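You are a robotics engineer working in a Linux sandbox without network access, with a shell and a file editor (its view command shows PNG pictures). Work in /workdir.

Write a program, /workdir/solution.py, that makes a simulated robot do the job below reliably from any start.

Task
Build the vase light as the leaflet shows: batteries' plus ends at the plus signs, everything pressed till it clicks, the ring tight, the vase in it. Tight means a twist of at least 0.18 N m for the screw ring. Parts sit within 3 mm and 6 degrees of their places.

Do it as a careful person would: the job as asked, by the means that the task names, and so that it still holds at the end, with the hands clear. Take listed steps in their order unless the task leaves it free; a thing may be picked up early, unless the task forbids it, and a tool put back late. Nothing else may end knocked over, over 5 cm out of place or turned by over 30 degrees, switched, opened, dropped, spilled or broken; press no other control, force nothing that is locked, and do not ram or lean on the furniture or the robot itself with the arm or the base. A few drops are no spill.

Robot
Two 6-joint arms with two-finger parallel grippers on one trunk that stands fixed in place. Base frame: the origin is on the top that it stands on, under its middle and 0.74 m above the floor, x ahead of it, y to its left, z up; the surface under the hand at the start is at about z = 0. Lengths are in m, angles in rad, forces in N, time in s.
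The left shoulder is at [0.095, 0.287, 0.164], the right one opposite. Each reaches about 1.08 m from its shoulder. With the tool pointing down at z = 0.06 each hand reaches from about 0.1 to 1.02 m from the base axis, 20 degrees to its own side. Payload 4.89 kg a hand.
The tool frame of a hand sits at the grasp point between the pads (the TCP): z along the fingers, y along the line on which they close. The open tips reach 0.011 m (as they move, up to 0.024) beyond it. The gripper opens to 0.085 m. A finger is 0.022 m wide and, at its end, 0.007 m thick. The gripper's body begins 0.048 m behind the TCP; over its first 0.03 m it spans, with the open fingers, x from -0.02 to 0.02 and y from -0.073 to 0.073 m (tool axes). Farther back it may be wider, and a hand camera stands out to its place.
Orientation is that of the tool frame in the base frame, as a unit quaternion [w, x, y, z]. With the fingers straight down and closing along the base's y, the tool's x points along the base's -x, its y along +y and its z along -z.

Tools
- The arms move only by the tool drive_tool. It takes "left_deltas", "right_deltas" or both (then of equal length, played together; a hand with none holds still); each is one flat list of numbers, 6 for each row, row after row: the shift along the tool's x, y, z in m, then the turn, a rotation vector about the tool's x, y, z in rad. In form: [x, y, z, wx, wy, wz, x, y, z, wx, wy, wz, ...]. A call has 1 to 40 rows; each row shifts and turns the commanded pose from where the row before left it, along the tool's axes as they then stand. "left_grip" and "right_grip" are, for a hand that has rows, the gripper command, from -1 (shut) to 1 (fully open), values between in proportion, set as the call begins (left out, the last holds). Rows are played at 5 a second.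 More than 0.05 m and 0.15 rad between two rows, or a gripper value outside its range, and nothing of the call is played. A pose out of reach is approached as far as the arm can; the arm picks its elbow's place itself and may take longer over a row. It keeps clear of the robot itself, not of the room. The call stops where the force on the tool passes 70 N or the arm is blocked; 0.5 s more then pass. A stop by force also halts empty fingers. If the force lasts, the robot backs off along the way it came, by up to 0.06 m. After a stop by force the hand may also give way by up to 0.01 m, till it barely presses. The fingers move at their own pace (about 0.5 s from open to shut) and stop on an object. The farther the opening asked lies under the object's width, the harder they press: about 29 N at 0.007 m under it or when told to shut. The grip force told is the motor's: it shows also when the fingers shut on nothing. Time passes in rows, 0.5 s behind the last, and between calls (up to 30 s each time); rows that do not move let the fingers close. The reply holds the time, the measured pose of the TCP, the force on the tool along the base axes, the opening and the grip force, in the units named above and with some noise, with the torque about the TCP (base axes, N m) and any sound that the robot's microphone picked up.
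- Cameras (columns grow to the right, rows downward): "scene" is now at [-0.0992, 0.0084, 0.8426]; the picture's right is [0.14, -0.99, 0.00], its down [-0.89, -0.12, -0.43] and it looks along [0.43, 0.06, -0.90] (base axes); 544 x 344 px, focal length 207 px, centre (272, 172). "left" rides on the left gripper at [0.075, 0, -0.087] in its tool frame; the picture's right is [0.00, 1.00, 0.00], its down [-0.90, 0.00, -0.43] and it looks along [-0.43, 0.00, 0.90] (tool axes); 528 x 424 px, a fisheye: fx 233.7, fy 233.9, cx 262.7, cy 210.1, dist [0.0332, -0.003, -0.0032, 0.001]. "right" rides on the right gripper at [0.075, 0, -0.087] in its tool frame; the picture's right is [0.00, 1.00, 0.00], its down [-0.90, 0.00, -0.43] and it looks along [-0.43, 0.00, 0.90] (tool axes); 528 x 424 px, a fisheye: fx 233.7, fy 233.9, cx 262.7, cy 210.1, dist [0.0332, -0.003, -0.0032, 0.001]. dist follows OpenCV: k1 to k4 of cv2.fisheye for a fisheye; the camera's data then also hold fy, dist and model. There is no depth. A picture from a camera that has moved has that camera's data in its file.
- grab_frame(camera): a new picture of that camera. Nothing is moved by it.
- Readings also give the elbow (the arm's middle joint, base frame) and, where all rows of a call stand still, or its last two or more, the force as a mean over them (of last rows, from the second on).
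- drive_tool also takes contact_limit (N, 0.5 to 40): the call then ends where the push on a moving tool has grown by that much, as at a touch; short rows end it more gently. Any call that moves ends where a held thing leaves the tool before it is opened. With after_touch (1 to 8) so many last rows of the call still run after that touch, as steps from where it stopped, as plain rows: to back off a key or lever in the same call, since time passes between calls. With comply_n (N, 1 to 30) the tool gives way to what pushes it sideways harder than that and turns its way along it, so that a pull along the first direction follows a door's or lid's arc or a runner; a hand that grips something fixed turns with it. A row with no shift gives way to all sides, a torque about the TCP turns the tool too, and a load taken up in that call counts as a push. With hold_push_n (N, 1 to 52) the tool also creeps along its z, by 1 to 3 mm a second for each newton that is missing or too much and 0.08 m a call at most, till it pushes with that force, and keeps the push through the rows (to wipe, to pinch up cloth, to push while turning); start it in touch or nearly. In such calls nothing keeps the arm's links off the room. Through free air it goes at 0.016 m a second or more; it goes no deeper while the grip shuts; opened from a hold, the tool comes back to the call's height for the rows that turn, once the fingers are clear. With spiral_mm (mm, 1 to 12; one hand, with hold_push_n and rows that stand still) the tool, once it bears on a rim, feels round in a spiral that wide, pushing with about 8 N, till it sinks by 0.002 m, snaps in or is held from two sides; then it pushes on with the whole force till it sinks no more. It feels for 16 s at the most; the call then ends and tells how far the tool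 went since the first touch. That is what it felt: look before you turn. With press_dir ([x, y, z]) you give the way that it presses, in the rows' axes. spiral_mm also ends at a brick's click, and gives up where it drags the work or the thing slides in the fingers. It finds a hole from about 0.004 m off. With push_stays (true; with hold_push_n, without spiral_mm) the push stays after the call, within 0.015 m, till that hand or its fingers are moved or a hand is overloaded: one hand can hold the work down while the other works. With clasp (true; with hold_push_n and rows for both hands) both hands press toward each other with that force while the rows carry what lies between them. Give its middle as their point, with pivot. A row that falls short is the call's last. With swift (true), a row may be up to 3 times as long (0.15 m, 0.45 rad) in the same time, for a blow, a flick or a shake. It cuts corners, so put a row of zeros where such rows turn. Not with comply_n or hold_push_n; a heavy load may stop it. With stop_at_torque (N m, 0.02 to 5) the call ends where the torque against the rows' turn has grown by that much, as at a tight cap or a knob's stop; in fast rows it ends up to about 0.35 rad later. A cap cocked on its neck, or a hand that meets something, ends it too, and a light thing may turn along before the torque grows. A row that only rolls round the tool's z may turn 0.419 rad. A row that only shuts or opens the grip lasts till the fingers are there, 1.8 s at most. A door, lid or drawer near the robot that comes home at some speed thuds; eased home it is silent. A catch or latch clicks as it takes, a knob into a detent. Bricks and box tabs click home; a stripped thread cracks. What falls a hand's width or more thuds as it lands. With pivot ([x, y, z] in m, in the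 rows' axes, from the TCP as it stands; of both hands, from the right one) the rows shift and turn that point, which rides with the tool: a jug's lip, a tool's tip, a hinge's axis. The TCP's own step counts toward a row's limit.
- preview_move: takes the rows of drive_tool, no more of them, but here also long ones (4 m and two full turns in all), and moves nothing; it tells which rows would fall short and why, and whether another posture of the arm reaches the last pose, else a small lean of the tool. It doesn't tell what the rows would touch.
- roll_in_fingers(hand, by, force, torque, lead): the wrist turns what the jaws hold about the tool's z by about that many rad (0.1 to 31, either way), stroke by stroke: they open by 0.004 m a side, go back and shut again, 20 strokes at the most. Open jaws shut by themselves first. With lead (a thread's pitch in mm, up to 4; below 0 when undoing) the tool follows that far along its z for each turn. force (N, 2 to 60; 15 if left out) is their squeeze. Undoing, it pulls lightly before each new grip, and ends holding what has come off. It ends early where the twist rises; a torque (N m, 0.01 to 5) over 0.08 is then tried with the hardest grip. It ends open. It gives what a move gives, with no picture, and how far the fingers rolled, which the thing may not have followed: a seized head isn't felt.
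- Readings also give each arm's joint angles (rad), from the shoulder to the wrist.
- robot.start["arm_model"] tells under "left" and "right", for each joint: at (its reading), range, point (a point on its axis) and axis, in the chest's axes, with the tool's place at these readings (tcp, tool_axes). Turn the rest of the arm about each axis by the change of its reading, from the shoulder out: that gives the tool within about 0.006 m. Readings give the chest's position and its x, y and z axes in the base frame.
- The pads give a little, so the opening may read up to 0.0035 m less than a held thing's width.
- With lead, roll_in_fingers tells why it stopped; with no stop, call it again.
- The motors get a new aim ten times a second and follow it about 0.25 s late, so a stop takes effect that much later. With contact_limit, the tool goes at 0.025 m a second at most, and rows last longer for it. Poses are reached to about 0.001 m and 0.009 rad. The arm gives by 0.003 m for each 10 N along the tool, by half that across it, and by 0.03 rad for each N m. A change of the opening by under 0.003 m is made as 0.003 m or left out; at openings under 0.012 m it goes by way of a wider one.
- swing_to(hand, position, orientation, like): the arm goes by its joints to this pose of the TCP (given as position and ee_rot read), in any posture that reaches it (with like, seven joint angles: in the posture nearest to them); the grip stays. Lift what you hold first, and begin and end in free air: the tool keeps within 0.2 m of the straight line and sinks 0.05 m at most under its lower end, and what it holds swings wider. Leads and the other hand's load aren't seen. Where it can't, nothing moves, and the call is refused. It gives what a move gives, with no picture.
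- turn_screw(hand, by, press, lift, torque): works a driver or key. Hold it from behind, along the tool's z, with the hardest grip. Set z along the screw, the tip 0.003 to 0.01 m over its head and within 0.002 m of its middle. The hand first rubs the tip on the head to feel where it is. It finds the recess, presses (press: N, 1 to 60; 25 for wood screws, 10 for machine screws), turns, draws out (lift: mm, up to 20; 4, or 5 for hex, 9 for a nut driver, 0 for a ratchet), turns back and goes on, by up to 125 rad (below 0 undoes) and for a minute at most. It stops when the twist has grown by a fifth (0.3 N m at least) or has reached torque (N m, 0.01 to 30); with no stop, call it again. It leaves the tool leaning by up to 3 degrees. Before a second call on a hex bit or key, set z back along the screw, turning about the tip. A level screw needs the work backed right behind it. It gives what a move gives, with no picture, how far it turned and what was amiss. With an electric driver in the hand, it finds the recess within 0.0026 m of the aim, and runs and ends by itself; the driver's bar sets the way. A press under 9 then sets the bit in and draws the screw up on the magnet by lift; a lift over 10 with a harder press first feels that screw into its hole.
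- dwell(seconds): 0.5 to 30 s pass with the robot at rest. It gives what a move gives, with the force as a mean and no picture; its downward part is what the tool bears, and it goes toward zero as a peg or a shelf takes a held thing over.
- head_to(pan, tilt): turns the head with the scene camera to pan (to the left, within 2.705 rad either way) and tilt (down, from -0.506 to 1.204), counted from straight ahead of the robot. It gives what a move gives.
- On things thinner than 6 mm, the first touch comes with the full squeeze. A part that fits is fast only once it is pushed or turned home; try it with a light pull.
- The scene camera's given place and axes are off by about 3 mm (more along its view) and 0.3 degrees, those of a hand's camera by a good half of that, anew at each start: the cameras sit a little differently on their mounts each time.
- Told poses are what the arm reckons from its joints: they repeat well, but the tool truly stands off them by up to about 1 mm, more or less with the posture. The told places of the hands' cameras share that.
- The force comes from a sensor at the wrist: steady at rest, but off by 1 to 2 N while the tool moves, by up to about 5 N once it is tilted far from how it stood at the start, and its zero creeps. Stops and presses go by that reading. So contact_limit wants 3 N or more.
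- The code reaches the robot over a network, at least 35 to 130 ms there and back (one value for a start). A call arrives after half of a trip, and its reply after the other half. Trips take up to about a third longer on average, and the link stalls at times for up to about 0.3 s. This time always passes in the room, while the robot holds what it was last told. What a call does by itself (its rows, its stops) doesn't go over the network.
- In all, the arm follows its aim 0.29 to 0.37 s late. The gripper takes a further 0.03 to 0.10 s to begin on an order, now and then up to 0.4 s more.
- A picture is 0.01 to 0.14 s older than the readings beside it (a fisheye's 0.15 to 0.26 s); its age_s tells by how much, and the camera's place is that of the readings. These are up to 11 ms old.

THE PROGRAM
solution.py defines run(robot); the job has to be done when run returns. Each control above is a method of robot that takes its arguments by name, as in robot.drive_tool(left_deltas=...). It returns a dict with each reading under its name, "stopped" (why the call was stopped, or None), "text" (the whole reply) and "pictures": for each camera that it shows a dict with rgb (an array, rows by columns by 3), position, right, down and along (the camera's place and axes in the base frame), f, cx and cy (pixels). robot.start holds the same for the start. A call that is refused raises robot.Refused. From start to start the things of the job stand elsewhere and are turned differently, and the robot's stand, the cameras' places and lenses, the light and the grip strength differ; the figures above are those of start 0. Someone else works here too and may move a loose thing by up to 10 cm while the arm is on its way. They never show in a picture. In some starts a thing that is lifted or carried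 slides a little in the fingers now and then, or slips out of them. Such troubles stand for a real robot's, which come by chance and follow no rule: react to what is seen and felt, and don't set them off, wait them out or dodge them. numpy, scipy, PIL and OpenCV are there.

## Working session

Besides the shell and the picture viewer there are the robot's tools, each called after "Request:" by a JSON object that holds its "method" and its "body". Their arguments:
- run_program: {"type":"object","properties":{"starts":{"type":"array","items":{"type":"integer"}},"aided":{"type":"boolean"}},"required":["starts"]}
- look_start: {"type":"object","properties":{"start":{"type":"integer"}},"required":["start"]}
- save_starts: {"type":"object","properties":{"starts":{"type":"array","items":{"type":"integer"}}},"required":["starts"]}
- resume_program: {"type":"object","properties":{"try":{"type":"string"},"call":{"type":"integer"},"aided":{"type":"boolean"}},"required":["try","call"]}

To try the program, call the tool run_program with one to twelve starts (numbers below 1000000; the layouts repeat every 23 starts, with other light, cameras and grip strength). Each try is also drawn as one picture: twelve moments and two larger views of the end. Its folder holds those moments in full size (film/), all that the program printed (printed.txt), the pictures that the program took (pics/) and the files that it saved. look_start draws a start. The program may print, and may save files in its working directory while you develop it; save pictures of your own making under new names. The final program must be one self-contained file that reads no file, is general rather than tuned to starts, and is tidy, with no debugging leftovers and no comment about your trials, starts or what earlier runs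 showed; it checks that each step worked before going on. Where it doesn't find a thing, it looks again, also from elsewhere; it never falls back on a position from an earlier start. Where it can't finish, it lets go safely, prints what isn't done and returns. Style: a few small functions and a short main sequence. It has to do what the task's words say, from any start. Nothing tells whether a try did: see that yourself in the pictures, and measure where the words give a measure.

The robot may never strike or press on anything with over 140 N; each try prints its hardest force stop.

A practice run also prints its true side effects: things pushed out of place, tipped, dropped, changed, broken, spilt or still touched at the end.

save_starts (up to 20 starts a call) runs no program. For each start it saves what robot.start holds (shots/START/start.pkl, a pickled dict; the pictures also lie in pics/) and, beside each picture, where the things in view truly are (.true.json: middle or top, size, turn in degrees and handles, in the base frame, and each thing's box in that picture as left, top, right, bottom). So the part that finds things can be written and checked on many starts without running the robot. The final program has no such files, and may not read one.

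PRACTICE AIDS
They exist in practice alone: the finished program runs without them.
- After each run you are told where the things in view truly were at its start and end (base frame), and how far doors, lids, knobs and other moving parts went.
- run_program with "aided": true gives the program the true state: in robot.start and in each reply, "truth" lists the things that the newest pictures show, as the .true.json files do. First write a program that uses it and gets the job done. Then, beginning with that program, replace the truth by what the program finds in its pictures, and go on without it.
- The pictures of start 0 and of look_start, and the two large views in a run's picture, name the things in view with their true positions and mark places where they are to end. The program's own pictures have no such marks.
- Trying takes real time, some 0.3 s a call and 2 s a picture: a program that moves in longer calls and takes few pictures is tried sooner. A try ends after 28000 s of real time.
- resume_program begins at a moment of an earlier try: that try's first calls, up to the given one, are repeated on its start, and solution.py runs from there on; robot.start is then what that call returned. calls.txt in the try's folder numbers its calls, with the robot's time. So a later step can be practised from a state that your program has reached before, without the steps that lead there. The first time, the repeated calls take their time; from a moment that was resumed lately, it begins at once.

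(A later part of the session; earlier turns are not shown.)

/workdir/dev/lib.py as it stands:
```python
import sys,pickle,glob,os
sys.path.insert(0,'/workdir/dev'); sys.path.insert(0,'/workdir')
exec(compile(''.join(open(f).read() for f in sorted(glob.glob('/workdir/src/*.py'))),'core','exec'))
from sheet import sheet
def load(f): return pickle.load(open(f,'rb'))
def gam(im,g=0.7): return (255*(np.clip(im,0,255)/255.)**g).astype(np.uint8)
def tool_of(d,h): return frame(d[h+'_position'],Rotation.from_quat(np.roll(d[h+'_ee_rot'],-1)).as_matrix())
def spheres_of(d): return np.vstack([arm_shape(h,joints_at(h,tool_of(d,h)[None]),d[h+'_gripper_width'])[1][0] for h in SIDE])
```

```bash
cd /workdir; cat src/d_see.py
```

```text
# ---------------------------------------------------------------------------- how things look

# The middle and the spread of each colour, as logarithms of brightness, red/green and green/blue over the table's.
COLOURS = {"wood": ((-0.1, 0.0, 0.0), (0.3, 0.035, 0.05)),
           "walnut": ((-0.6, 0.06, -0.11), (0.35, 0.05, 0.055)),
           "grey": ((-0.5, -0.17, -0.29), (0.7, 0.06, 0.08)),
           "slate": ((-0.9, -0.17, -0.31), (0.3, 0.05, 0.07)),
           "dark": ((-0.8, -0.05, -0.1), (0.35, 0.2, 0.25)),
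           "shade": ((-0.3, -0.14, -0.24), (0.2, 0.05, 0.07)),
           "white": ((0.35, -0.15, -0.27), (0.25, 0.04, 0.06)),
           "cream": ((0.25, -0.11, -0.17), (0.18, 0.03, 0.045)),
           "yellow": ((0.34, 0.01, 0.8), (0.2, 0.06, 0.35)),
           "brass": ((-0.35, 0.12, 0.85), (0.5, 0.07, 0.32)),
           "orange": ((-0.08, 0.43, 0.62), (0.25, 0.13, 0.42)),
           "green": ((-0.3, -0.85, -0.05), (0.5, 0.25, 0.15))}


def slab(length, width, corner, *heights, at=(0, 0)):
    """Points round a rectangle with rounded corners, at each of the heights."""
    angles = (np.arange(48) + 0.5) * np.pi / 24
    ways = np.c_[np.cos(angles), np.sin(angles)]
    outline = corner * ways + np.sign(ways) * [length / 2 - corner, width / 2 - corner] + at
    return np.vstack([np.insert(outline, 2, z, axis=1) for z in heights])


def lathe(*profile, at=(0, 0)):
    """Points on a round body, given by pairs of radius and height."""
    return np.vstack([slab(2 * radius, 2 * radius, radius, z, at=at) for radius, z in profile])


def block_solid(foot, size, corner, margin=0.0):
    return transformed(foot, slab(size[0] + margin, size[1] + margin, corner, *np.linspace(-margin, size[2], 5)))


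def rod(start, end):
    """The upper half of a stretch of a battery."""
    points = transformed(pose(z=0.007, pitch=np.pi / 2), lathe((0.0069, start), (0.0069, end)))
    return points[points[:, 2] > 0.0045]


VASE_BODY = lathe((0.0222, 0.016), (0.0262, 0.028), (0.0282, 0.04), (0.0277, 0.048), (0.0245, 0.06), (0.0186, 0.075),
                  (0.012, 0.099))
# A shape is a list of convex solids, each with its colour if it has a sure one.
SHAPES = {
    "plinth": [("walnut", slab(0.1992, 0.1096, 0.008, 0.0, 0.029)),
               ("grey", slab(*BAY_SIZE[:2], 0, 0.029, at=BAY)),
               (None, lathe((0.0229, 0.029), (0.0229, 0.0402), at=COLLAR)),
               (None, lathe((0.0172, 0.0402), at=COLLAR))],
    "battery": [("green", rod(-0.0244, 0.0085)), ("white", rod(0.0085, 0.0228))],
    "cover": [("slate", slab(0.0854, 0.0608, 0.004, 0.0052))],
    "puck": [("white", lathe((0.0158, 0.021))), ("yellow", lathe((0.0067, 0.0228)))],
    "cap": [("white", lathe((0.0204, 0.0), (0.0204, 0.014)))],
    "ring": [("brass", lathe((0.0272, 0.0), (0.0272, 0.0316))), (None, lathe((0.0134, 0.0225)))],
    "knob": [("cream", lathe((0.0109, 0.0), (0.0108, 0.0119), (0.0086, 0.0148)))],
    "vase": [("orange", VASE_BODY)],
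}
# Where a part looks different after a fall: by its kind and by how it is tipped.
SHAPES |= {
    ("cover", 2): [("slate", slab(0.0854, 0.0608, 0.004, 0.0045))],
    ("puck", 1): [("grey", lathe((0.0158, 0.0), (0.0158, 0.021)))],
    ("puck", 2): [("grey", lathe((0.0158, 0.0)))],
    ("cap", 2): [("shade", lathe((0.0204, 0.0), (0.0204, 0.014)))],
    ("ring", 1): SHAPES["ring"][:1],
    ("knob", 2): SHAPES["knob"] + [("dark", lathe((0.0031, 0.0)))],
}
# What a match with the upturned shape counts against one with the upright shape, which has the same outline.
UPTURNED_WEIGHT = {"puck": 0.85, "cap": 1.7, "ring": 1.03, "knob": 2.4}
OPEN_FINGERS = [np.vstack([slab(0.0198, 0.0068, 0, -0.0261, 0.0098, at=(0, side * 0.0453)),
                           [[0.0099, side * 0.0535, z] for z in (-0.0261, -0.0037)]]) for side in (-1, 1)]
BALL = lathe(*[(np.cos(angle), np.sin(angle)) for angle in np.linspace(-1.4, 1.4, 9)])[::3]


def gripper_solids(opening):
    fingers = [slab(0.025, 0.15, 0, -0.05, 0.024, at=(0, side * (opening / 2 + 0.0745))) for side in (-1, 1)]
    return [slab(0.044, 0.2, 0, -0.06, -0.047), *fingers]


def solids_of(part):
    solids = SHAPES.get((part.kind, part.tipped), SHAPES[part.kind])
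    return [(colour, transformed(turned_up(part, part.forms[0]), points)) for colour, points in solids]


def shapes_of(part, fitted=()):
    """The solids of a part, and those of each part fitted on it."""
    placed = [(part, pose())] + [(other, pose(*other.seat)) for other in fitted if other.kind != "battery"]
    return [[transformed(place, points) for _, points in solids_of(each)] for each, place in placed]


@cache
def marks_of(part):
    """For each of a part's colours, points that show it from above; the last ones lie on the table round it."""
    solids = solids_of(part)
    height = solids[0][1][:, 2].max()
    margin = 0.004 + 0.35 * height
    spots = RANDOM.uniform(-1, 1, (30000, 2)) * (np.array(part.size[:2]) / 2 + 2 * margin)
    sides = [ConvexHull(points[:, :2]).equations.T for _, points in solids]
    inside = np.array([-(np.insert(spots, 2, 1, axis=1) @ lines).max(1) for lines in sides])
    marks = [(colour, spots[(inside[k] > 0.002) & (inside[k + 1:] < -0.003).all(0)], np.percentile(points[:, 2], 75))
             for k, (colour, points) in enumerate(solids) if colour]
    marks.append(("wood", spots[abs(inside.max(0) + margin) < 0.001], height / 2))
    return [(colour, np.insert(chosen[:40], 2, z, axis=1)) for colour, chosen, z in marks]


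# ---------------------------------------------------------------------------- pictures

CELL = 0.005
TABLE_GRID = np.insert(np.dstack(np.mgrid[-0.5:1.1:CELL, -1.0:1.3:CELL]), 2, 0.0, axis=2)


def cells_of(points):
    return tuple(np.round((points[..., :2] - TABLE_GRID[0, 0, :2]) / CELL).astype(int).T)


def blurred(image, sigma):
    return cv2.GaussianBlur(image.astype(np.float32), (0, 0), sigma)


def told_camera(shot):
    axes = np.array([shot["right"], shot["down"], shot["along"]]).T
    return frame(shot["position"], Rotation.from_matrix(axes).as_matrix())


class Picture:
    """One picture, with the camera's pose and a mask of the pixels that none of the screening solids covers."""

    def __init__(self, shot, camera, screens=()):
        self.shot, self.camera = shot, camera
        self.rgb = blurred(shot["rgb"], 0.7)
        rows, columns = np.indices(self.rgb.shape[:2])
        self.open = np.float32(np.hypot(columns - shot["cx"], rows - shot["cy"]) < (255 if "dist" in shot else np.inf))
        for points in screens:
            self.hide(self.open, points)

    def pixels(self, points):
        x, y, z = np.moveaxis(transformed(inv(self.camera), points), -1, 0)
        shot = self.shot
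        if "dist" in shot:
            angle = np.minimum(np.arctan2(np.hypot(x, y), z), 1.7)
            scale = angle * np.polyval([*shot["dist"][::-1], 1], angle ** 2) / (np.hypot(x, y) + 1e-12)
        else:
            scale = 1 / np.maximum(z, 0.01)
        focal = [shot["f"], shot.get("fy", shot["f"])]
        return np.stack([x * scale, y * scale], -1) * focal + [shot["cx"] - 0.5, shot["cy"] - 0.5]

    def at_height(self, place, height):
        """The pose, moved along the line of sight to this height."""
        sight = (place - self.camera)[:3, 3]
        return pose(*sight[:2] * (height - place[2, 3]) / sight[2], height - place[2, 3]) @ place

    def sample(self, image, points):
        """The image's values where these points (rows by columns by 3) appear; 0 outside of it."""
        return cv2.remap(image, self.pixels(points).astype(np.float32), None, cv2.INTER_LINEAR)

    def outline(self, points):
        """Points on a convex solid, a few pixels apart, that make its outline in this picture."""
        sights = points - self.camera[:3, 3]
        middle = (sights / norm(sights, axis=1)[:, None]).mean(0)
        flat = sights @ np.linalg.svd(middle[None])[2][1:].T / np.maximum(sights @ middle, 1e-4)[:, None]
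        hull = cv2.convexHull(np.float32(flat), returnPoints=False)[:, 0]
        corners = points[np.append(hull, hull[0])]
        along = np.append(0, np.cumsum(norm(np.diff(self.pixels(corners), axis=0), axis=1)))
        stops = np.linspace(0, along[-1], int(np.clip(along[-1] / 3, 16, 300)), endpoint=False)
        return np.stack([np.interp(stops, along, axis) for axis in corners.T], -1)

    def hide(self, mask, points):
        points = points[transformed(inv(self.camera), points)[:, 2] > 0.01]
        if len(points) > 8:
            cv2.fillPoly(mask, [np.int32(np.round(self.pixels(self.outline(points)).clip(-5000, 5000)))], 0)

    def without(self, solids):
        """The same picture with these solids screening it, too."""
        other = copy(self)
        other.open = self.open.copy()
        for points in solids:
            self.hide(other.open, points)
        return other

    @cached_property
    def shows(self):
        """For each colour, how well each pixel agrees with it; light and cast are taken from the bare table nearby."""
        red, green, blue = np.log(blurred(self.shot["rgb"], 1.0) + 4).transpose(2, 0, 1)
        colour = np.dstack([(red + green) / 2, red - green, green - blue])
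        nearby = norm(TABLE_GRID - self.camera[:3, 3] * [1, 1, 0], axis=2) < 0.2 + 0.6 * self.camera[2, 3]
        below = self.sample(colour, TABLE_GRID)[nearby & (self.sample(self.open, TABLE_GRID) == 1)]
        warm = below[below[:, 1:].sum(1) > np.percentile(below[:, 1:].sum(1), 80) - 0.15]
        local = typical = np.median(warm[warm[:, 0] > np.percentile(warm[:, 0], 70) - 0.4], axis=0)
        for spread in ([0.6, 0.1, 0.13], [0.35, 0.08, 0.11]):
            wood = (norm((colour - local) / spread, axis=2) < 1) * self.open
            weighted = np.dstack([colour, self.open]) * wood[..., None]
            small = cv2.resize(weighted, None, fx=0.125, fy=0.125, interpolation=cv2.INTER_AREA)
            small = blurred(small, 2.5) + 0.05 * blurred(small, 8) + 1e-4 * np.append(typical, 1)
            local = cv2.resize(small[..., :3] / small[..., 3:], wood.shape[::-1])
        return {name: np.float32(1 / (1 + (norm((colour - local - middle) / spread, axis=2) / 2) ** 6))
                for name, (middle, spread) in COLOURS.items()}

    def map_of(self, colour, height=0.0):
        return self.sample(self.shows[colour] * self.open, TABLE_GRID + height * UP)

    def likeness(self, marks, places):
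        """How well the picture agrees with the marks at each pose, from 0 to 1; what is hidden counts half."""
        scores = []
        for colour, points in marks:
            image = np.dstack([self.shows[colour] * self.open, self.open])
            shown, free = np.vstack([self.sample(image, transformed(some, points)).mean(1)
                                     for some in np.array_split(places, len(places) // 20000 + 1)]).T
            scores.append((shown + 0.04) / (free + 0.08))
        return np.prod(scores, 0) ** (1 / len(marks))

    def in_view(self, part, place):
        """The share of the part's marks that are open to view, if the camera looks down on it."""
        marks = transformed(place, np.vstack([points for _, points in marks_at(part, place[2, 3])]))
        return self.sample(self.open, marks[None]).mean() * (apart(place, self.camera) < self.camera[2, 3])

    def centred(self, colour, points, place, steps):
        """The pose, one of the steps away, at which the solid's outline best fences in its colour."""
        image = self.shows[colour] * self.open
        rim = transformed(inv(place), self.outline(transformed(place, points)))
        outward = 0.003 * (rim - points.mean(0)) / norm(rim - points.mean(0), axis=1)[:, None]
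        inner, outer = (self.sample(image, transformed(place @ steps, rim + way * outward)).mean(1) for way in (-1, 1))
        return place @ steps[np.argmax(inner - outer > (inner - outer).max() - 0.01)]

    def edges_near(self, points, free, reach):
        """For a solid's outline where it is free: rows of its point, the edge's pixel, normal and steepness."""
        ring = self.outline(points)
        at = self.pixels(ring)
        normals = (np.roll(at, 1, 0) - np.roll(at, -1, 0))[:, ::-1] * [1, -1]
        normals /= norm(normals, axis=1)[:, None] + 1e-9
        offsets = np.arange(-reach, reach + 0.1, 0.2)
        across = (at[:, None] + offsets[:, None] * normals[:, None]).T[::-1]
        profile = np.stack([map_coordinates(self.rgb[..., c], across, prefilter=False) for c in range(3)], -1)
        slope = np.gradient(profile, offsets, axis=0)
        change = np.dstack([np.cross(profile, slope) / norm(profile.mean(0) + 1, axis=1)[:, None], 0.2 * slope])
        steep = norm(np.roll(change, 1, 1) + change + np.roll(change, -1, 1), axis=2)   # hue counts, shading hardly
        best = offsets[np.argmax(steep * np.exp(-0.1 * (offsets[:, None] / reach) ** 2), 0)]
        at_foot = ring[:, 2] < points[:, 2].min() + 0.1 * np.ptp(points[:, 2]) - 1e-4   # shadows blur the edge there
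        rows = np.c_[ring, at + best[:, None] * normals, normals, steep.max(0) * (abs(best) < reach - 0.1)]
        return rows[~at_foot & map_coordinates(free, across, order=0).all(0)]

    def match_edges(self, shapes, place, reach):
        """The same for shapes at this pose, of which the later ones hide the earlier ones."""
        free, found = self.open.copy(), []
        for shape in reversed(shapes):
            found += [self.edges_near(transformed(place, points), free, reach) for points in shape]
            self.hide(free, transformed(place, np.vstack(shape)))
        return np.vstack(found)

    def fit(self, shapes, place, give):
        """Steps the pose, each way by about give, till the outlines lie on edges; also gives the share that does."""
        ways = np.diag(give)[np.array(give) > 0]
        values, unit = np.zeros(len(ways)), np.eye(len(ways))
        for reach in (7, 4, 2):
            matched_at = stepped(place, values @ ways)
            edges = self.match_edges(shapes, matched_at, reach)
            is_edge = edges[:, 7] > 2

            def misses(values):
                points = transformed(stepped(place, values @ ways) @ inv(matched_at), edges[:, :3])
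                return ((self.pixels(points) - edges[:, 3:5]) * edges[:, 5:7]).sum(1)

            slopes = np.array([misses(values + 0.01 * one) - misses(values) for one in unit]) / 0.01
            for _ in range(5):
                miss = misses(values)
                weighted = slopes * is_edge / (1 + (4 * miss / reach) ** 2)
                values = values - np.linalg.solve(weighted @ slopes.T + unit, weighted @ miss + values)
        return stepped(place, values @ ways), (is_edge & (abs(misses(values)) < 1)).sum() / max(len(edges), 12)


@cache
def nudges(turn):
    """Small steps on the table, the smallest first."""
    shifts = np.linspace(-0.012, 0.012, 11)
    yaws = np.unique(np.linspace(-turn, turn, 7))
    grid = sorted(product(shifts, shifts, yaws), key=lambda step: norm(np.multiply(step, [1, 1, 0.05])))
    return np.array([pose(x, y, yaw=yaw) for x, y, yaw in grid])


def candidates(spots, turns):
    return (frame(spots, np.tile(np.eye(3), (len(spots), 1, 1)))[:, None] @ turns).reshape(-1, 4, 4)


def sureness(find):
    return find[0]


def marks_at(part, height):
    return marks_of(part)[:-1] if height > ON_PLINTH else marks_of(part)


def find_part(picture, part, guess, fitted=()):
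    """How sure the picture is, from 0 to 1, that the part stands near the guess, and its pose there."""
    shapes, marks = shapes_of(part, fitted), marks_at(part, guess[2, 3])
    raised, turn = guess[2, 3] > ON_PLINTH, 0 if part.is_round else 0.12
    finds = []
    for place in (guess.copy(), picture.centred(*solids_of(part)[0], guess, nudges(turn))):
        if part.kind == "battery" and not raised and picture.camera[2, 3] < 0.2:  # in its holder, or on the table
            height = picture.fit(shapes, place, [0.004, 0.004, 0.004, 0, 0, turn])[0][2, 3]
            place[2, 3] = IN_HOLDER * (height > IN_HOLDER / 2)
        place, support = picture.fit(shapes, place, [0.004, 0.004, 0.003 * raised, 0, 0, turn])
        finds.append((support * picture.likeness(marks, place[None])[0], place))
    return max(finds, key=sureness)


def find_form(picture, part, guesses):
    """Like find_part, from close above, for a part that may lie any way up; also gives its form."""
    if part.kind == "cover":
        return find_cover(picture, guesses[0])
    finds = [(*find_part(picture, form, guess @ turn), form)
             for guess in guesses for form in part.forms for turn in spins(1 if form.is_round else 12)]
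    return max(finds, key=lambda find: find[0] * UPTURNED_WEIGHT[part.kind] ** (find[2].tipped == 2)
               + 0.04 * (find[2] == part and abs(step_between(guesses[0], find[1])[5]) < 1))


def find_cover(picture, guess):
    """The same for the cover, which may also lean on something; its upper side is told by the handle's shadow."""
    give = [0.004, 0.004, 0.006, 0.15, 0.15, 0.12]
    fits = [picture.fit(shapes_of(COVER), picture.at_height(guess, height), give) for height in (0, 0.015, 0.03)]
    place, sure = picture.fit(shapes_of(COVER), max(fits, key=lambda fit: fit[1])[0], give)
    face = transformed(place, np.insert(np.dstack(np.mgrid[-0.03:0.03:0.001, -0.02:0.02:0.001]), 2, 0.005, axis=2))
    light = np.log(picture.sample(picture.rgb, face).sum(2) + 1)
    sure *= picture.likeness(marks_of(COVER)[:1], place[None])[0]
    contrast = np.std((blurred(light, 1.5) - blurred(light, 4))[5:-5, 5:-5])
    form = COVER.forms[0 if contrast > 0.022 else 1]
    place = place @ pose(z=-0.009 * (form != COVER))
    if not is_aslant(place):
        place = pose(*place[:2, 3], place[2, 3] * (place[2, 3] > 0.004), np.arctan2(place[1, 0], place[0, 0]))
    return sure, place, form


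def best_guess(picture, part, height, taken):
    """Where at this height under the camera, outside of the taken blocks, the part's colours show best; or None."""
    marks = marks_at(part, height)
    shown = blurred(picture.map_of(marks[0][0], height + marks[0][1][0, 2]), 0.2 * part.size[1] / CELL) > 0.25
    lies_on = "walnut" if height > ON_PLINTH else "wood"
    ground = blurred(picture.map_of(lies_on, height), 0.6 * part.size[0] / CELL) > 0.2
    steeply = norm(TABLE_GRID[..., :2] - picture.camera[:2, 3], axis=2) < 0.9 * picture.camera[2, 3]
    stride = 1 if part.size[0] < 0.06 else 2
    spots = TABLE_GRID[::stride, ::stride][(shown & ground & steeply)[::stride, ::stride]] + height * UP
    spots = spots[gap_to_blocks(np.insert(spots + 0.005 * UP, 3, 0, axis=1)[:, None], taken) > 0.003]
    if len(spots):
        tries = candidates(spots, spins(1 if part.is_round else 36))
        scores = picture.likeness(marks, tries)
        if scores.max() > 0.5:
            return tries[scores.argmax()]
    return None


def find_load(picture, part, tool, held):
    """The pose of a held part in the tool's frame, now that it may have slid down or, if it is the vase, tipped."""
    shapes = [[transformed(held, points) for points in shapes_of(part)[0]]]
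    slides = np.arange(part.grip_at[2], part.size[2] + FINGERTIPS - 0.004, 0.005) - held[2, 3]
    fits = [picture.fit(shapes, tool @ pose(z=z), [0.0005, 0, 0.004, 0.04 * (part == VASE), 0, 0]) for z in slides]
    moved, support = max(fits, key=lambda fit: fit[1] - 0.1 * (abs(step_between(tool, fit[0])[2]) > 0.0025))
    step = step_between(tool, moved)
    return stepped(pose(), step * (abs(step) > [1, 1, 0.0025, 0.012, 1, 1]) * (support > 0.58)) @ held


def find_table(picture):
    """The pose of the table's far left corner; x points away from the robot, y to the left."""
    wood = np.uint8(picture.map_of("wood") > 0.5)
    wood = cv2.morphologyEx(cv2.medianBlur(wood, 3), cv2.MORPH_OPEN, np.ones((9, 9), np.uint8))
    _, labels, stats, _ = cv2.connectedComponentsWithStats(wood)
    points = TABLE_GRID[(stats[labels, cv2.CC_STAT_AREA] > 800) & (wood > 0)][::5, :2]
    if len(points) < 1000:
        raise Trouble("the table is not seen")
    yaws = np.radians(np.arange(-70, 70, 0.5))
    yaw = yaws[np.argmin([np.ptp(points @ [np.cos(yaw), np.sin(yaw)]) for yaw in yaws])]
    return pose(yaw=yaw) @ pose(*(points @ pose(yaw=yaw)[:2, :2]).max(0))


def find_leaflet(picture, table):
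    """The pose of the middle of the leaflet's foot, x pointing to its back."""
    def on_sheet(across, up):
        return transformed(LEAFLET_LEAN, np.array([[0, y, z] for y in across for z in up]))

    along = np.linspace(-0.2, 0.2, 30)
    marks = [("white", on_sheet(along, [0.01])), ("white", on_sheet([-0.203, 0.203], np.linspace(0.01, 0.2, 12))),
             ("wood", on_sheet(along, [-0.015])), ("wood", on_sheet([-0.226, 0.226], np.linspace(-0.01, 0.06, 8)))]
    at_foot = (blurred(picture.map_of("white"), 3) > 0.15) & (blurred(picture.map_of("wood"), 3) > 0.2)
    turns = np.array([frame([0, 0, 0], table[:3, :3]) @ pose(yaw=yaw) for yaw in np.linspace(-0.5, 0.5, 21)])
    tries = candidates(TABLE_GRID[::2, ::2][at_foot[::2, ::2]], turns)
    scores = picture.likeness(marks, tries)
    if scores.max() < 0.5:
        raise Trouble("the leaflet is not seen")
    return tries[scores.argmax()]


def find_mount(shot, told):
    """How sure the picture is of where the open fingers show, and from that the camera's pose in the tool's frame."""
    picture = Picture(shot, np.eye(4))
    fingers = [transformed(inv(told), points) for points in OPEN_FINGERS]
    fits = [picture.fit([fingers], pose(0, y, z), [0.001, 0.001, 0.002, 0.002, 0.002, 0.002])
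            for y, z in [(0, 0), (-0.002, 0), (0.002, 0), (0, -0.003), (0, 0.003)]]
    step, support = max(fits, key=lambda fit: fit[1])
    return support, told @ inv(step)
```

```bash
cd /workdir; cat src/g_job.py
```

```text
# ---------------------------------------------------------------------------- choosing grips and places

def best_of(merit):
    """The index of the best merit, or of one nearly as good, so that a second try differs from the first."""
    return np.unravel_index(np.argmax(merit + RANDOM.uniform(0, 0.5, merit.shape)), merit.shape)


def grips(part, lean=0.0, yaw=0.0):
    """Poses of the TCP in the part's frame; with a yaw of a quarter turn, the fingers span the handle's length."""
    count = 24 if part.handle[0] == part.handle[1] else 2
    return pose(*part.grip_at, yaw) @ spins(count) @ pose(z=-0.016, pitch=lean) @ pose(z=0.016) @ TOOL_DOWN


def rate_picks(arm, part, place, tools, least=0.002):
    blocks = arm.room.blocks(without=[part, PLINTH] if place[2, 3] > ON_PLINTH else [part])
    return arm.rate(approach(place @ tools), blocks, part.opening_for(tools[0]), least=least)


def rate_seats(arm, part, plinth, tools):
    """How well each grip suits the arm at the part's seat, once the parts that come before it are fitted."""
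    before = STEPS[:STEPS.index(part)]
    blocks = arm.room.blocks(without=[PLINTH] + [form for other in [*before, part] for form in other.forms])
    blocks += [other.block(other.on(plinth)) for other in before
               if other.kind != "battery" and other.seat[:2] != part.seat[:2]]
    merit = arm.rate(approach(part.on(plinth) @ tools), blocks, part.width_in(tools[0]) + 0.012)
    if part == RING and len(tools) > 1:     # it needs room for a stroke
        return np.min([np.roll(merit, k) for k in range(6)], 0)
    return merit


def can_finish(arms, plinth):
    """Whether, with the plinth at this pose, some hand gets at the place of each part that is still to come."""
    return all(any(np.isfinite(rate_seats(arm, part, plinth, grips(part))).any() for arm in arms)
               for part in STEPS if part not in arms[0].room.fitted)


def direct_grip(arms, part, place, plinth):
    """The arm and the grip that can both take the part from this place and seat it, or None."""
    seats = np.array([rate_seats(arm, part, plinth, grips(part)) for arm in arms])
    merit = np.array([rate_picks(arm, part, place, grips(part)) for arm in arms])
    merit += seats if part.kind == "battery" else seats.max(1, keepdims=True)
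    which, grip = best_of(merit)
    return (arms[which], grips(part)[grip]) if np.isfinite(merit).any() else None


def best_grip(arms, part, place, tools):
    """The arm, and the one of these grips, that best take the part from this place; or None."""
    merit = np.array([rate_picks(arm, part, place, tools) for arm in arms])
    which, grip = best_of(merit)
    return (arms[which], tools[grip]) if np.isfinite(merit).any() else None


def is_in_bay(part, place):
    return part.kind == "battery" and place[2, 3] > ON_PLINTH


def bay_yaw(room, place):
    """The yaw of a grip in the bay: mostly from end to end, if the battery lies so that the fingers fit."""
    bay = room.places[PLINTH] @ pose(*BAY), BAY_SIZE, 0.0
    fits = all(is_over(place @ pose(x, y), bay) for x in (-0.035, 0.035) for y in (-0.011, 0.011))
    return np.pi / 2 * (fits and RANDOM.random() < 0.7)


def any_grip(arms, part, place):
    """The arm and the most upright grip that can take the part, if need be with the pads' edges; or None."""
    yaws = [bay_yaw(arms[0].room, place)] if is_in_bay(part, place) else [0, np.pi / 2]
    for aside, lean, yaw in product((0, 0.008), (0, 0.2, 0.35, 0.5, 0.7), yaws):
        tools = np.concatenate([grips(part, a * lean, yaw) @ pose(b * aside) for a in (-1, 1) for b in (-1, 1)])
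        plan = part.width_in(tools[0]) < 0.07 and best_grip(arms, part, place, tools)
        if plan:
            return plan
    return None


def free_spot(arm, suits=lambda spot: True):
    """A bare place on the table, near to where the load stood, where the hand can set it down and that suits."""
    part = arm.load
    for margin in (0.04, 0.015):
        points = RANDOM.permutation(arm.room.bare_spots(np.hypot(*part.size[:2]) / 2 + margin))[:1500]
        spots = [pose(*point, RANDOM.uniform(-np.pi, np.pi)) for point in points]
        for spot in sorted(spots, key=lambda spot: apart(spot, arm.taken_from)):
            if rate_picks(arm, part, spot, inv(arm.held)[None], margin / 2 - 0.005)[0] > -2 and suits(spot):
                return spot
    raise Trouble(f"there is no free place for the {part.name}")


def plan_shift(arms):
    """An arm, a grip and a short, free slide of the plinth after which all parts can be seated."""
    room = arms[0].room
    start = room.places[PLINTH]
    slides = RANDOM.normal(0, [0.08, 0.08, 0.7], (1500, 3))
    sizes = norm(slides * [1, 1, 0.06], axis=1)
    for x, y, yaw in slides[np.argsort(sizes)][np.sort(sizes) > 0.03]:
        way, nearly = line(start, start @ pose(x, y, yaw=yaw), 0.02), start @ pose(0.6 * x, 0.6 * y, yaw=0.6 * yaw)
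        if room.can_slide(way) and can_finish(arms, way[-1]) and can_finish(arms, nearly):
            merit = np.min([[rate_picks(arm, PLINTH, at, grips(PLINTH)) for arm in arms] for at in (start, *way)], 0)
            if np.isfinite(merit).any():
                which, grip = best_of(merit)
                return arms[which], grips(PLINTH)[grip], way[-1]
    raise Trouble("the plinth stands where the hands can't work on it")


# ---------------------------------------------------------------------------- taking and putting down

def lookouts(arm, goal, opening):
    """Two poses, in the goal's frame, to look at it from: where there is room, with the camera nearly over it."""
    for height in (HOVER, NEAR):
        aside = 0.04 - (height + 0.055) * max(goal[2, 0], 0)
        offsets = np.array([pose(-share * aside, 0, -height) for share in (1, 0.5, 0)])
        room = arm.clearance(joints_at(arm.hand, goal @ offsets), arm.room.blocks(), opening, arm.load)
        yield offsets[np.argmax(room >= min(0.008, room[-1] - 0.001))]


def home_in(arm, thing, goal, merit, opening=None):
    """Comes down to just short of goal(), looking at the thing twice; False if it is gone or merit() rules it out."""
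    planned = goal()
    high, low = lookouts(arm, planned, opening or arm.opening)

    def is_there(closely):
        return (arm.room.locate(arm, thing, closely)
                and norm(step_between(planned, goal()) * [1, 1, 1, 0.1, 0.1, 0.1]) < 0.025)

    arm.travel([planned @ high, planned @ low, *approach(planned)], opening)
    if is_there(closely=False) and np.isfinite(merit()).any():
        arm.move(goal() @ low)
        if is_there(closely=True):
            arm.move(backed(goal(), NEAR))
            return True
        arm.move(planned @ high)
    return False


def come_over(arm, part, grip):
    """Brings the open fingers over the part; False if it is not as it was."""
    places = arm.room.places
    return home_in(arm, part, goal=lambda: places[part] @ grip, opening=part.opening_for(grip),
                   merit=lambda: rate_picks(arm, part, places[part], grip[None]))


def grasp(arm, part, grip):
    """Feels its way down beside the part and shuts the fingers on it."""
    room, place = arm.room, arm.room.places[part]
    if is_in_bay(part, place):      # there is little room beside it, so each try takes it at another point
        grip = grip @ pose(RANDOM.uniform(-0.2, 0.2) * norm(grip[:2, 0] * part.handle))
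        arm.drive(opening=part.width_in(grip) + 0.006, rest=1)
    goal, uneven = place @ grip, room.is_perched(part) or place[2, 3] > ON_PLINTH
    arm.settle(backed(goal, FEEL_FROM))
    touched = arm.lower(backed(goal, -0.012 * uneven), goal[:3, 2])
    if step_between(arm.tool, goal)[2] > (0.012 if uneven else 0.003) + 0.013 * norm(goal[:2, 2]):
        arm.bar(goal)
        tips = [arm.tool @ pose(0, side * (arm.opening / 2 + 0.004), FINGERTIPS) for side in (-1, 1)]
        room.snags += [(tip, (0.01, 0.002, 0.002), 0.0) for tip in tips if touched]
        raise Trouble(f"the fingers don't get down beside the {part.name}")
    if uneven and touched:
        arm.drive([backed(arm.aim, 0.04 * arm.opening)])    # the fingers reach farther as they shut
        grip = backed(grip, max(step_between(arm.tool, goal)[2], 0))
    arm.drive(opening=0.0, rest=1)
    arm.opening = max(arm.read("gripper_width"), 0.012) if uneven else part.width_in(grip)
    arm.load, arm.held, arm.taken_from = part, inv(grip), room.places.pop(part)
    arm.check_grip()
    room.snags, room.jammed = [], None


def take(arm, part, grip):
    """Grips the part; False if it is not as it was."""
    is_there = come_over(arm, part, grip)
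    if is_there:
        grasp(arm, part, grip)
    return is_there


def release(arm, rise):
    part = arm.load
    arm.room.places[part] = arm.tool @ arm.held
    arm.load = None
    arm.drive(opening=arm.opening + (0.006 if part.kind == "battery" else 0.012), rest=1)
    arm.move(backed(arm.aim, rise))


def lift(arm):
    """Lifts the load. What lies on the plinth is first tried with a light pull, and let go if it is fast."""
    part, start = arm.load, arm.aim
    if arm.taken_from[2, 3] > ON_PLINTH:
        arm.drive([pose(z=0.008) @ start], rest=3)
        if arm.read("contact_force")[2] < -4:
            arm.drive([start], rest=2)
            release(arm, HOVER)
            arm.room.lost(part, start)
            raise Trouble(f"the plinth comes up with the {part.name}")
    arm.move(backed(start, HOVER))


def set_down(arm, spot):
    goal = spot @ inv(arm.held)
    arm.travel(approach(goal))
    arm.move(pose(z=FEEL_FROM) @ goal)
    arm.lower(pose(z=-0.012 - arm.slid()) @ goal, -UP)
    arm.check_grip()
    if arm.tool[2, 3] > goal[2, 3] + 0.012 + arm.slid():
        arm.room.snags.append(arm.load.block(spot))
        raise Trouble(f"something is in the way under the {arm.load.name}")
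    arm.held = inv(arm.tool) @ frame((arm.tool @ arm.held)[:3, 3] * [1, 1, 0], spot[:3, :3])
    release(arm, HOVER)
    if LEANING_COVER in arm.room.places:
        arm.room.lost(LEANING_COVER, spot)


def shift_plinth(arms):
    arm, grip, goal = plan_shift(arms)
    if take(arm, PLINTH, grip):
        arm.drive(line(arm.aim, goal @ inv(arm.held), 0.012), rest=2)
        if RING in arm.room.fitted:     # it is held by the ring, which may have come loose
            tighten(arm)
        release(arm, HOVER)
        arm.room.locate(arm, PLINTH)


def make_room(arms, part, place):
    """Moves the plinth, or else another part, that stands next to this one."""
    room = arms[0].room
    if room.is_by_plinth(part):
        shift_plinth(arms)
        return
    plans = [(any_grip(arms, other, near), other) for other, near in room.places.items()
             if other not in (part, PLINTH) and apart(near, place) < 0.09]
    for (arm, grip), other in [plan for plan in plans if plan[0]][:1]:
        if take(arm, other, grip):
            lift(arm)
            set_down(arm, free_spot(arm))


def reach_for(arms, part):
    """An arm and a grip for the part. If there is none, room is made and the part is looked for anew."""
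    place = arms[0].room.places[part]
    plan = any_grip(arms, part, place)
    if not plan:
        make_room(arms, part, place)
        arms[0].room.lost(part, place)
        raise Trouble(f"no hand gets at the {part.name}")
    return plan


def slanted_grip(arms, part, place):
    """The arm and the grip that can take a fallen part so as to put it down a quarter turn farther up; or None."""
    tools = [grips(part, lean)[:1 if part.tipped == 1 else None] for lean in (0.75, 0.85, 0.95)]
    return best_grip(arms, part, place, np.concatenate(tools))


def turn_up(arms, part):
    """Looks closely at a fallen part and turns it up by a quarter turn; if there is no room, lays it elsewhere."""
    places = arms[0].room.places
    arm, grip = reach_for(arms, part)
    if not come_over(arm, part, grip):
        return
    slanted = not arm.room.is_perched(part) and slanted_grip(arms, part, places[part])
    if slanted:
        arm.move(backed(arm.aim, HOVER - NEAR))
        arm, grip = slanted
        arm.travel(approach(places[part] @ grip), part.opening_for(grip))
    grasp(arm, part, grip)
    lift(arm)
    if slanted:
        arm.load = LEANING_COVER if part.kind == "cover" else part.forms[part.tipped - 1]
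        arm.held = arm.held @ pose(yaw=np.arctan2(-grip[0, 1], grip[1, 1])) @ turned_up(part, arm.load)
    set_down(arm, free_spot(arm, lambda spot: arm.load.tipped < 1 or slanted_grip(arms, arm.load, spot)))


def fetch(arms, part):
    """Ends with the part in a hand that can seat it; what stands awkwardly is first moved."""
    room = arms[0].room
    for _ in range(8):
        place, plinth = room.search(arms, part), room.search(arms, PLINTH)
        if not can_finish(arms, plinth):
            shift_plinth(arms)
            continue
        plan = place[2, 3] < ON_PLINTH and not room.is_perched(part) and direct_grip(arms, part, place, plinth)
        arm, grip = plan or reach_for(arms, part)
        if take(arm, part, grip):
            lift(arm)
            if plan:
                return arm
            set_down(arm, free_spot(arm, lambda spot: direct_grip(arms, part, spot, plinth)))
    raise Trouble(f"the {part.name} could not be picked up")


# ---------------------------------------------------------------------------- screwing the ring on

def roll_range(arm):
    """How far the hand can roll back and ahead where it stands."""
    angles = np.linspace(-6, 6, 121)
    joints = joints_at(arm.hand, arm.aim) - np.outer(angles, np.eye(6)[5])
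    room = arm.clearance(joints, arm.room.blocks(without=[PLINTH]), arm.opening + 0.012, other=arm.other.spheres()[0])
    blocked = angles[room < min(0.001, room[60] - 0.002)]
    return blocked[blocked < 0].max(initial=-6) + 0.1, blocked[blocked > 0].min(initial=6) - 0.1


def run_down(arm):
    """Turns the ring, which stands on its thread, stroke by stroke till it meets its stop; False if it meets none."""
    start, turned, angle = arm.aim, 0.0, 0.0
    first, last = roll_range(arm)

    def turn_to(goal, pace, press, **options):
        stroke = np.linspace(angle, goal, int(abs(goal - angle) / pace) + 2)[1:]
        sunk = np.minimum(turned + np.maximum(stroke - angle, 0), THREAD_ANGLE) * THREAD_PITCH / (2 * np.pi)
        stopped = arm.drive([start @ pose(z=z + press, yaw=a) for a, z in zip(stroke, sunk)], **options)
        return joints_at(arm.hand, start)[5] - joints_at(arm.hand, arm.aim)[5], stopped

    for _ in range(40):
        if angle > last - 0.3:
            arm.drive(opening=RING.handle[0] + 0.012, rest=1)
            angle, _ = turn_to(first, 0.4, 0)
            arm.drive(opening=0.0, rest=1)
            arm.opening = RING.handle[0]
            arm.check_grip()
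        quick = THREAD_ANGLE - 1.3 - turned
        goal, pace = (min(last, angle + quick), 0.3) if quick > 0.3 else (last, 0.08)
        now, stopped = turn_to(goal, pace, 0.0015, stop_at_torque=0.12)
        turned, angle = turned + now - angle, now
        print("ring", round(turned, 2), round(angle, 2), arm.read("moment"), arm.read("contact_force"))  # DEBUG
        if stopped and (last - angle > 0.3 or turned > THREAD_ANGLE + 4):
            return True
        if turned > THREAD_ANGLE + 6:
            break
    return False


def tighten(arm):
    """Twists the ring in small steps, bearing down on it so that the plinth stays; tells whether it is tight."""
    arm.drive([backed(arm.aim, -0.005)], rest=2)
    for _ in range(7):
        arm.drive([arm.aim @ pose(yaw=0.04)], rest=2)
        print("tighten", arm.read("moment"), arm.read("contact_force"))  # DEBUG
        if arm.read("moment")[2] > 0.32:
            break
    twist = arm.read("moment")[2]
    print(f"The ring bears a twist of {twist:.2f} N m.")
    arm.drive([backed(arm.aim, 0.005)])
    return twist > 0.25


# ---------------------------------------------------------------------------- fitting

def over_seat(arm, part, tools, opening=None):
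    """Comes to just over the part's seat, with one of the poses tools() in the part's frame; gives the pose at home."""
    room = arm.room
    for _ in range(4):
        plinth = room.search([arm], PLINTH)
        merit = rate_seats(arm, part, plinth, tools())
        if np.isinf(merit).all():
            break
        if part == RING:    # rolled back, for a long first stroke
            merit += 3 * np.nan_to_num(joints_at(arm.hand, part.on(plinth) @ tools())[:, 5])
        best, = best_of(merit)

        def home():
            return part.on(room.places[PLINTH]) @ tools()[best]

        if home_in(arm, PLINTH, home, lambda: rate_seats(arm, part, room.places[PLINTH], tools())[best], opening):
            return home()
    raise Trouble(f"the {arm.hand} hand can't get over the place of the {part.name}")


def seat(arm):
    """Puts the load in its place and presses it in; tells whether it is home."""
    room, part = arm.room, arm.load
    turns = spins(24 if part.is_round else 2 if part == COVER else 1)
    home = over_seat(arm, part, lambda: turns @ inv(arm.held))
    arm.settle(backed(home, FEEL_FROM))
    arm.clicked = False
    touched = arm.feel(FEEL_FROM + 0.006 + arm.slid(), 5, 0.002)
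    print(part.name, "touch", (step_between(arm.tool, home)[:3] * 1000).round(1), touched)  # DEBUG
    if touched and not arm.clicked and (part.clicks or step_between(arm.tool, home)[2] > part.rests + 0.002):
        arm.feel(step_between(arm.tool, home)[2] + 0.012, 22 if part.clicks else 6 if part == VASE else 12, 0.0012)
        print(part.name, "pressed", (step_between(arm.tool, home)[:3] * 1000).round(1), arm.clicked)  # DEBUG
    arm.check_grip()
    high = step_between(arm.tool, home)[2]
    if not (arm.clicked or touched and -0.005 - arm.slid() < high < part.rests + 0.004):
        raise Trouble(f"the {part.name} does not go in")
    if part.clicks and not arm.clicked:
        if not room.locate(arm, PLINTH) or apart(part.on(room.places[PLINTH]), home @ arm.held) > 0.004:
            raise Trouble(f"the {part.name} is not over its place")
    return finish(arm, arm.clicked or not part.clicks)


def finish(arm, is_home):
    """Lets go of a part that is in its place, after screwing it tight if it is the ring."""
    part = arm.load
    if part == RING:
        is_home = any(run_down(arm) and tighten(arm) for _ in range(2))
    release(arm, HOVER)
    if part == VASE and not arm.room.shows_vase(arm):
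        arm.room.lost(VASE, arm.room.places[VASE])
        return False
    return is_home


def press_home(arms, part):
    """Presses a part that lies in its place with the shut fingertips; tells whether it is home."""
    tips = pose(z=part.size[2] + FINGERTIPS - part.grip_at[2]) @ grips(part)
    arm = max(arms, key=lambda arm: rate_seats(arm, part, arm.room.places[PLINTH], tips).max())
    home = over_seat(arm, part, lambda: tips, 0.0)
    arm.settle(backed(home, part.rests + 0.008))
    arm.clicked = False
    touched = arm.feel(part.rests + 0.023, 30, 0.0012)
    high = step_between(arm.tool, home)[2]
    print(part.name, "fingertips: ", round(high * 1000, 1), arm.clicked)  # DEBUG
    arm.move(backed(home, HOVER))
    is_home = arm.clicked or touched and abs(high) < 0.002
    arm.room.jammed = None if is_home else part
    return is_home


def fit_once(arms, part):
    """One try at a part, from wherever it is; tells whether it is home."""
    room = arms[0].room
    for _ in range(6):
        if room.form_of(part).tipped:
            turn_up(arms, room.form_of(part))
    room.search(arms, PLINTH)
    place = room.search(arms, part)
    if not room.is_in_seat(part) or part == room.jammed:
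        return seat(fetch(arms, part))
    if part == RING:
        arm, grip = direct_grip(arms, part, place, room.places[PLINTH]) or reach_for(arms, part)
        return take(arm, part, grip) and finish(arm, False)
    return not part.clicks or press_home(arms, part)


def back_off(arms):
    for arm in arms:
        if arm.aim[2, 3] < 0.13 and not arm.load and arm.read("grasp_force") > 5 and arm.read("gripper_width") > 0.003:
            arm.drive(opening=min(arm.read("gripper_width") + 0.008, OPEN), rest=1)
        if arm.load == PLINTH:
            release(arm, HOVER)
        arm.rise(0.2)


def put_back(arms):
    for arm in arms:
        if arm.load:
            set_down(arm, free_spot(arm))


def fit(arms, part, tried):
    room = arms[0].room
    if tried % 4 == 3:      # what was ruled out gets another chance
        room.snags.clear()
        room.barred.clear()
    back_off(arms)
    put_back(arms)
    if not fit_once(arms, part):
        raise Trouble("it is not home")
    room.places.pop(part, None)
    room.fitted.append(part)


def let_go(arms, tried):
    """Empties the hands, on a free place if there is one, else on what is under them."""
    back_off(arms)
    for arm in arms:
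        if arm.load and tried > 1:
            arm.lower(pose(z=-arm.aim[2, 3]) @ arm.aim, -UP)
            release(arm, HOVER)
    put_back(arms)


def works(name, step, tries=12):
    """Repeats a step till it runs without trouble; tells whether it did."""
    for tried in range(tries):
        try:
            step(tried)
            return True
        except Exception as trouble:
            print(f"{name}: {trouble}")
            if not isinstance(trouble, Trouble): import traceback; print(traceback.format_exc())  # DEBUG
    return False


def run(robot):
    room = Room(robot)
    room.arms = arms = [Arm(robot, hand, room) for hand in SIDE]
    arms[0].other, arms[1].other = arms[1], arms[0]
    if works("survey", room.survey) and all(works(part.name, partial(fit, arms, part)) for part in STEPS):
        print("The vase light is built.")
    else:
        works("letting go", partial(let_go, arms), 4)
        print("Not in place:", ", ".join(part.name for part in STEPS if part not in room.fitted))
```

View /workdir/runs/055_start351/film.png

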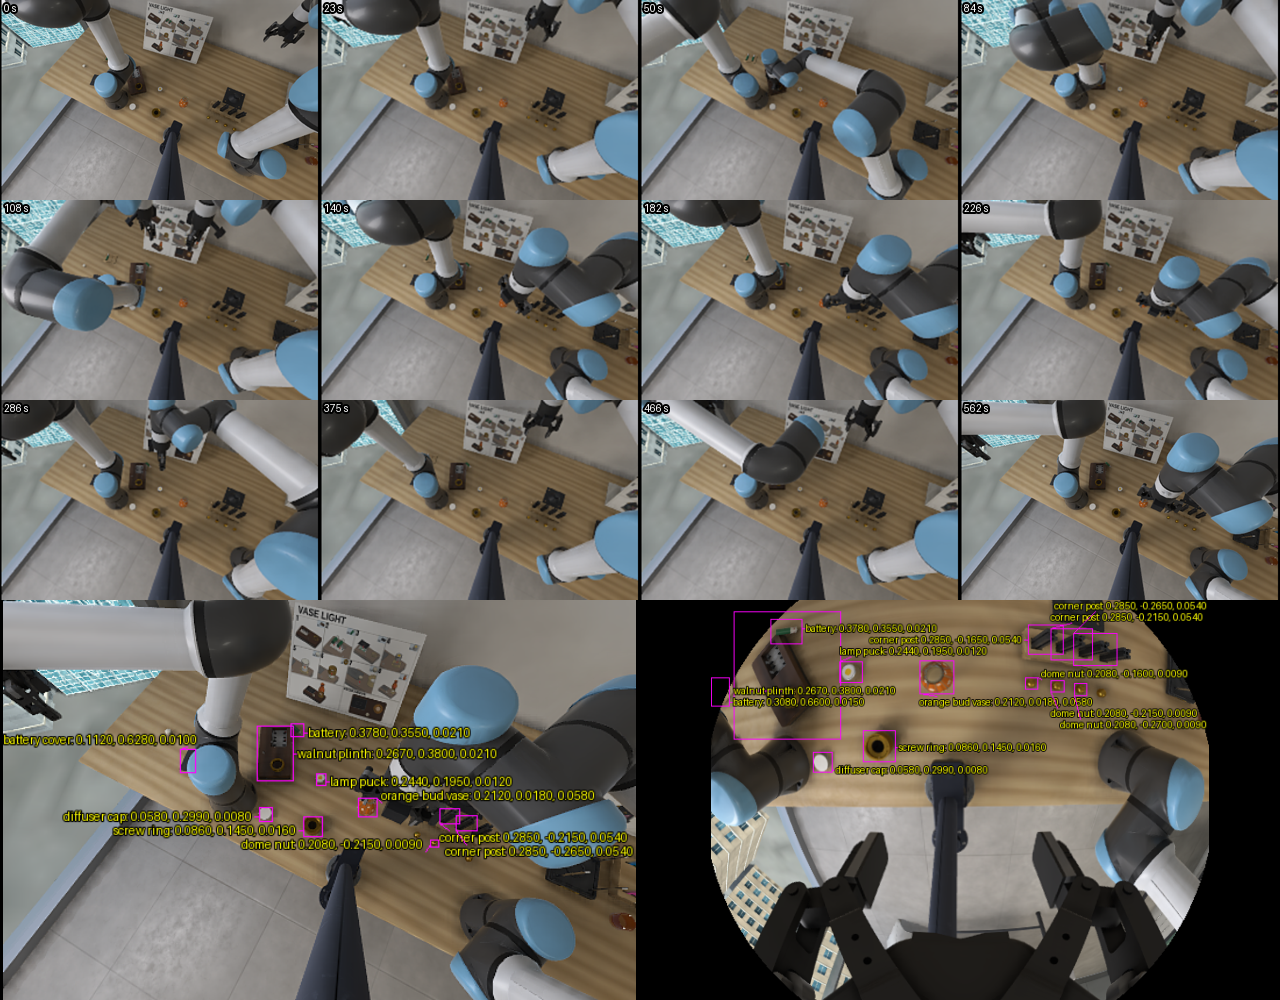

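```bash
cd /workdir; ls runs/055_start351/pics | head -60; cat dev/pp.py; head -60 runs/055_start351/calls.txt | cut -c1-160
```

```text
000_left.json
000_left.png
000_right.json
000_right.png
000_scene.json
000_scene.png
003_scene.json
003_scene.png
005_left.json
005_left.png
009_right.json
009_right.png
013_left.json
013_left.png
017_right.json
017_right.png
021_right.json
021_right.png
024_right.json
024_right.png
037_right.json
037_right.png
040_right.json
040_right.png
043_right.json
043_right.png
053_right.json
053_right.png
057_left.json
057_left.png
059_left.json
059_left.png
071_left.json
071_left.png
076_left.json
076_left.png
078_left.json
078_left.png
080_left.json
080_left.png
083_right.json
083_right.png
087_right.json
087_right.png
091_left.json
091_left.png
095_right.json
095_right.png
097_left.json
097_left.png
099_left.json
099_left.png
102_left.json
102_left.png
104_left.json
104_left.png
106_left.json
106_left.png
109_right.json
109_right.png
# pp.py run i j k ... : the program's own pictures (by index among png files), side by side
from data import *
import lib
ims=[]
for a in sys.argv[1:]:
    if not a.isdigit(): run_=glob.glob(f'/workdir/runs/*{a}')[-1]; files=sorted(glob.glob(run_+'/pics/*.png')); continue
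    im=gam(cv2.imread(files[int(a)])); im=cv2.resize(im,(528,424)); cv2.putText(im,files[int(a)].split('/')[-1],(5,20),0,.6,(0,255,255),2); ims.append(im)
sheet('/tmp/a.png',ims,min(3,len(ims)))
1 1.9 s drive_tool
2 3.8 s drive_tool
3 3.9 s grab_frame
4 7.2 s drive_tool
5 7.3 s grab_frame
6 10.8 s drive_tool
7 14.8 s drive_tool
8 14.9 s grab_frame
9 17.6 s drive_tool
10 20.5 s drive_tool
11 20.6 s grab_frame
12 23.4 s drive_tool
13 25.7 s drive_tool
14 25.8 s grab_frame
15 32.0 s drive_tool
16 36.8 s drive_tool
17 36.9 s grab_frame
18 38.9 s drive_tool
19 39.0 s grab_frame
20 40.6 s drive_tool
21 42.0 s drive_tool
22 43.5 s drive_tool
23 44.9 s drive_tool
24 48.1 s drive_tool
25 50.2 s drive_tool
26 52.1 s drive_tool
27 53.3 s drive_tool
28 55.3 s drive_tool
29 55.5 s grab_frame
30 57.7 s drive_tool
31 60.0 s drive_tool
32 60.1 s grab_frame
33 62.1 s drive_tool
34 62.2 s grab_frame
35 63.8 s drive_tool
36 65.2 s drive_tool
37 68.4 s drive_tool
38 70.3 s drive_tool
39 72.1 s drive_tool
40 73.3 s drive_tool
41 75.3 s drive_tool
42 75.5 s grab_frame
43 78.7 s drive_tool
44 83.9 s drive_tool
45 84.0 s grab_frame
46 86.1 s drive_tool
47 86.2 s grab_frame
48 87.8 s drive_tool
49 89.2 s drive_tool
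50 90.6 s drive_tool
51 92.0 s drive_tool
52 95.2 s drive_tool
53 96.4 s drive_tool
54 98.5 s drive_tool
55 101.9 s drive_tool
56 102.0 s grab_frame
57 103.5 s drive_tool
58 105.3 s drive_tool
59 107.6 s drive_tool
60 107.7 s grab_frame
```

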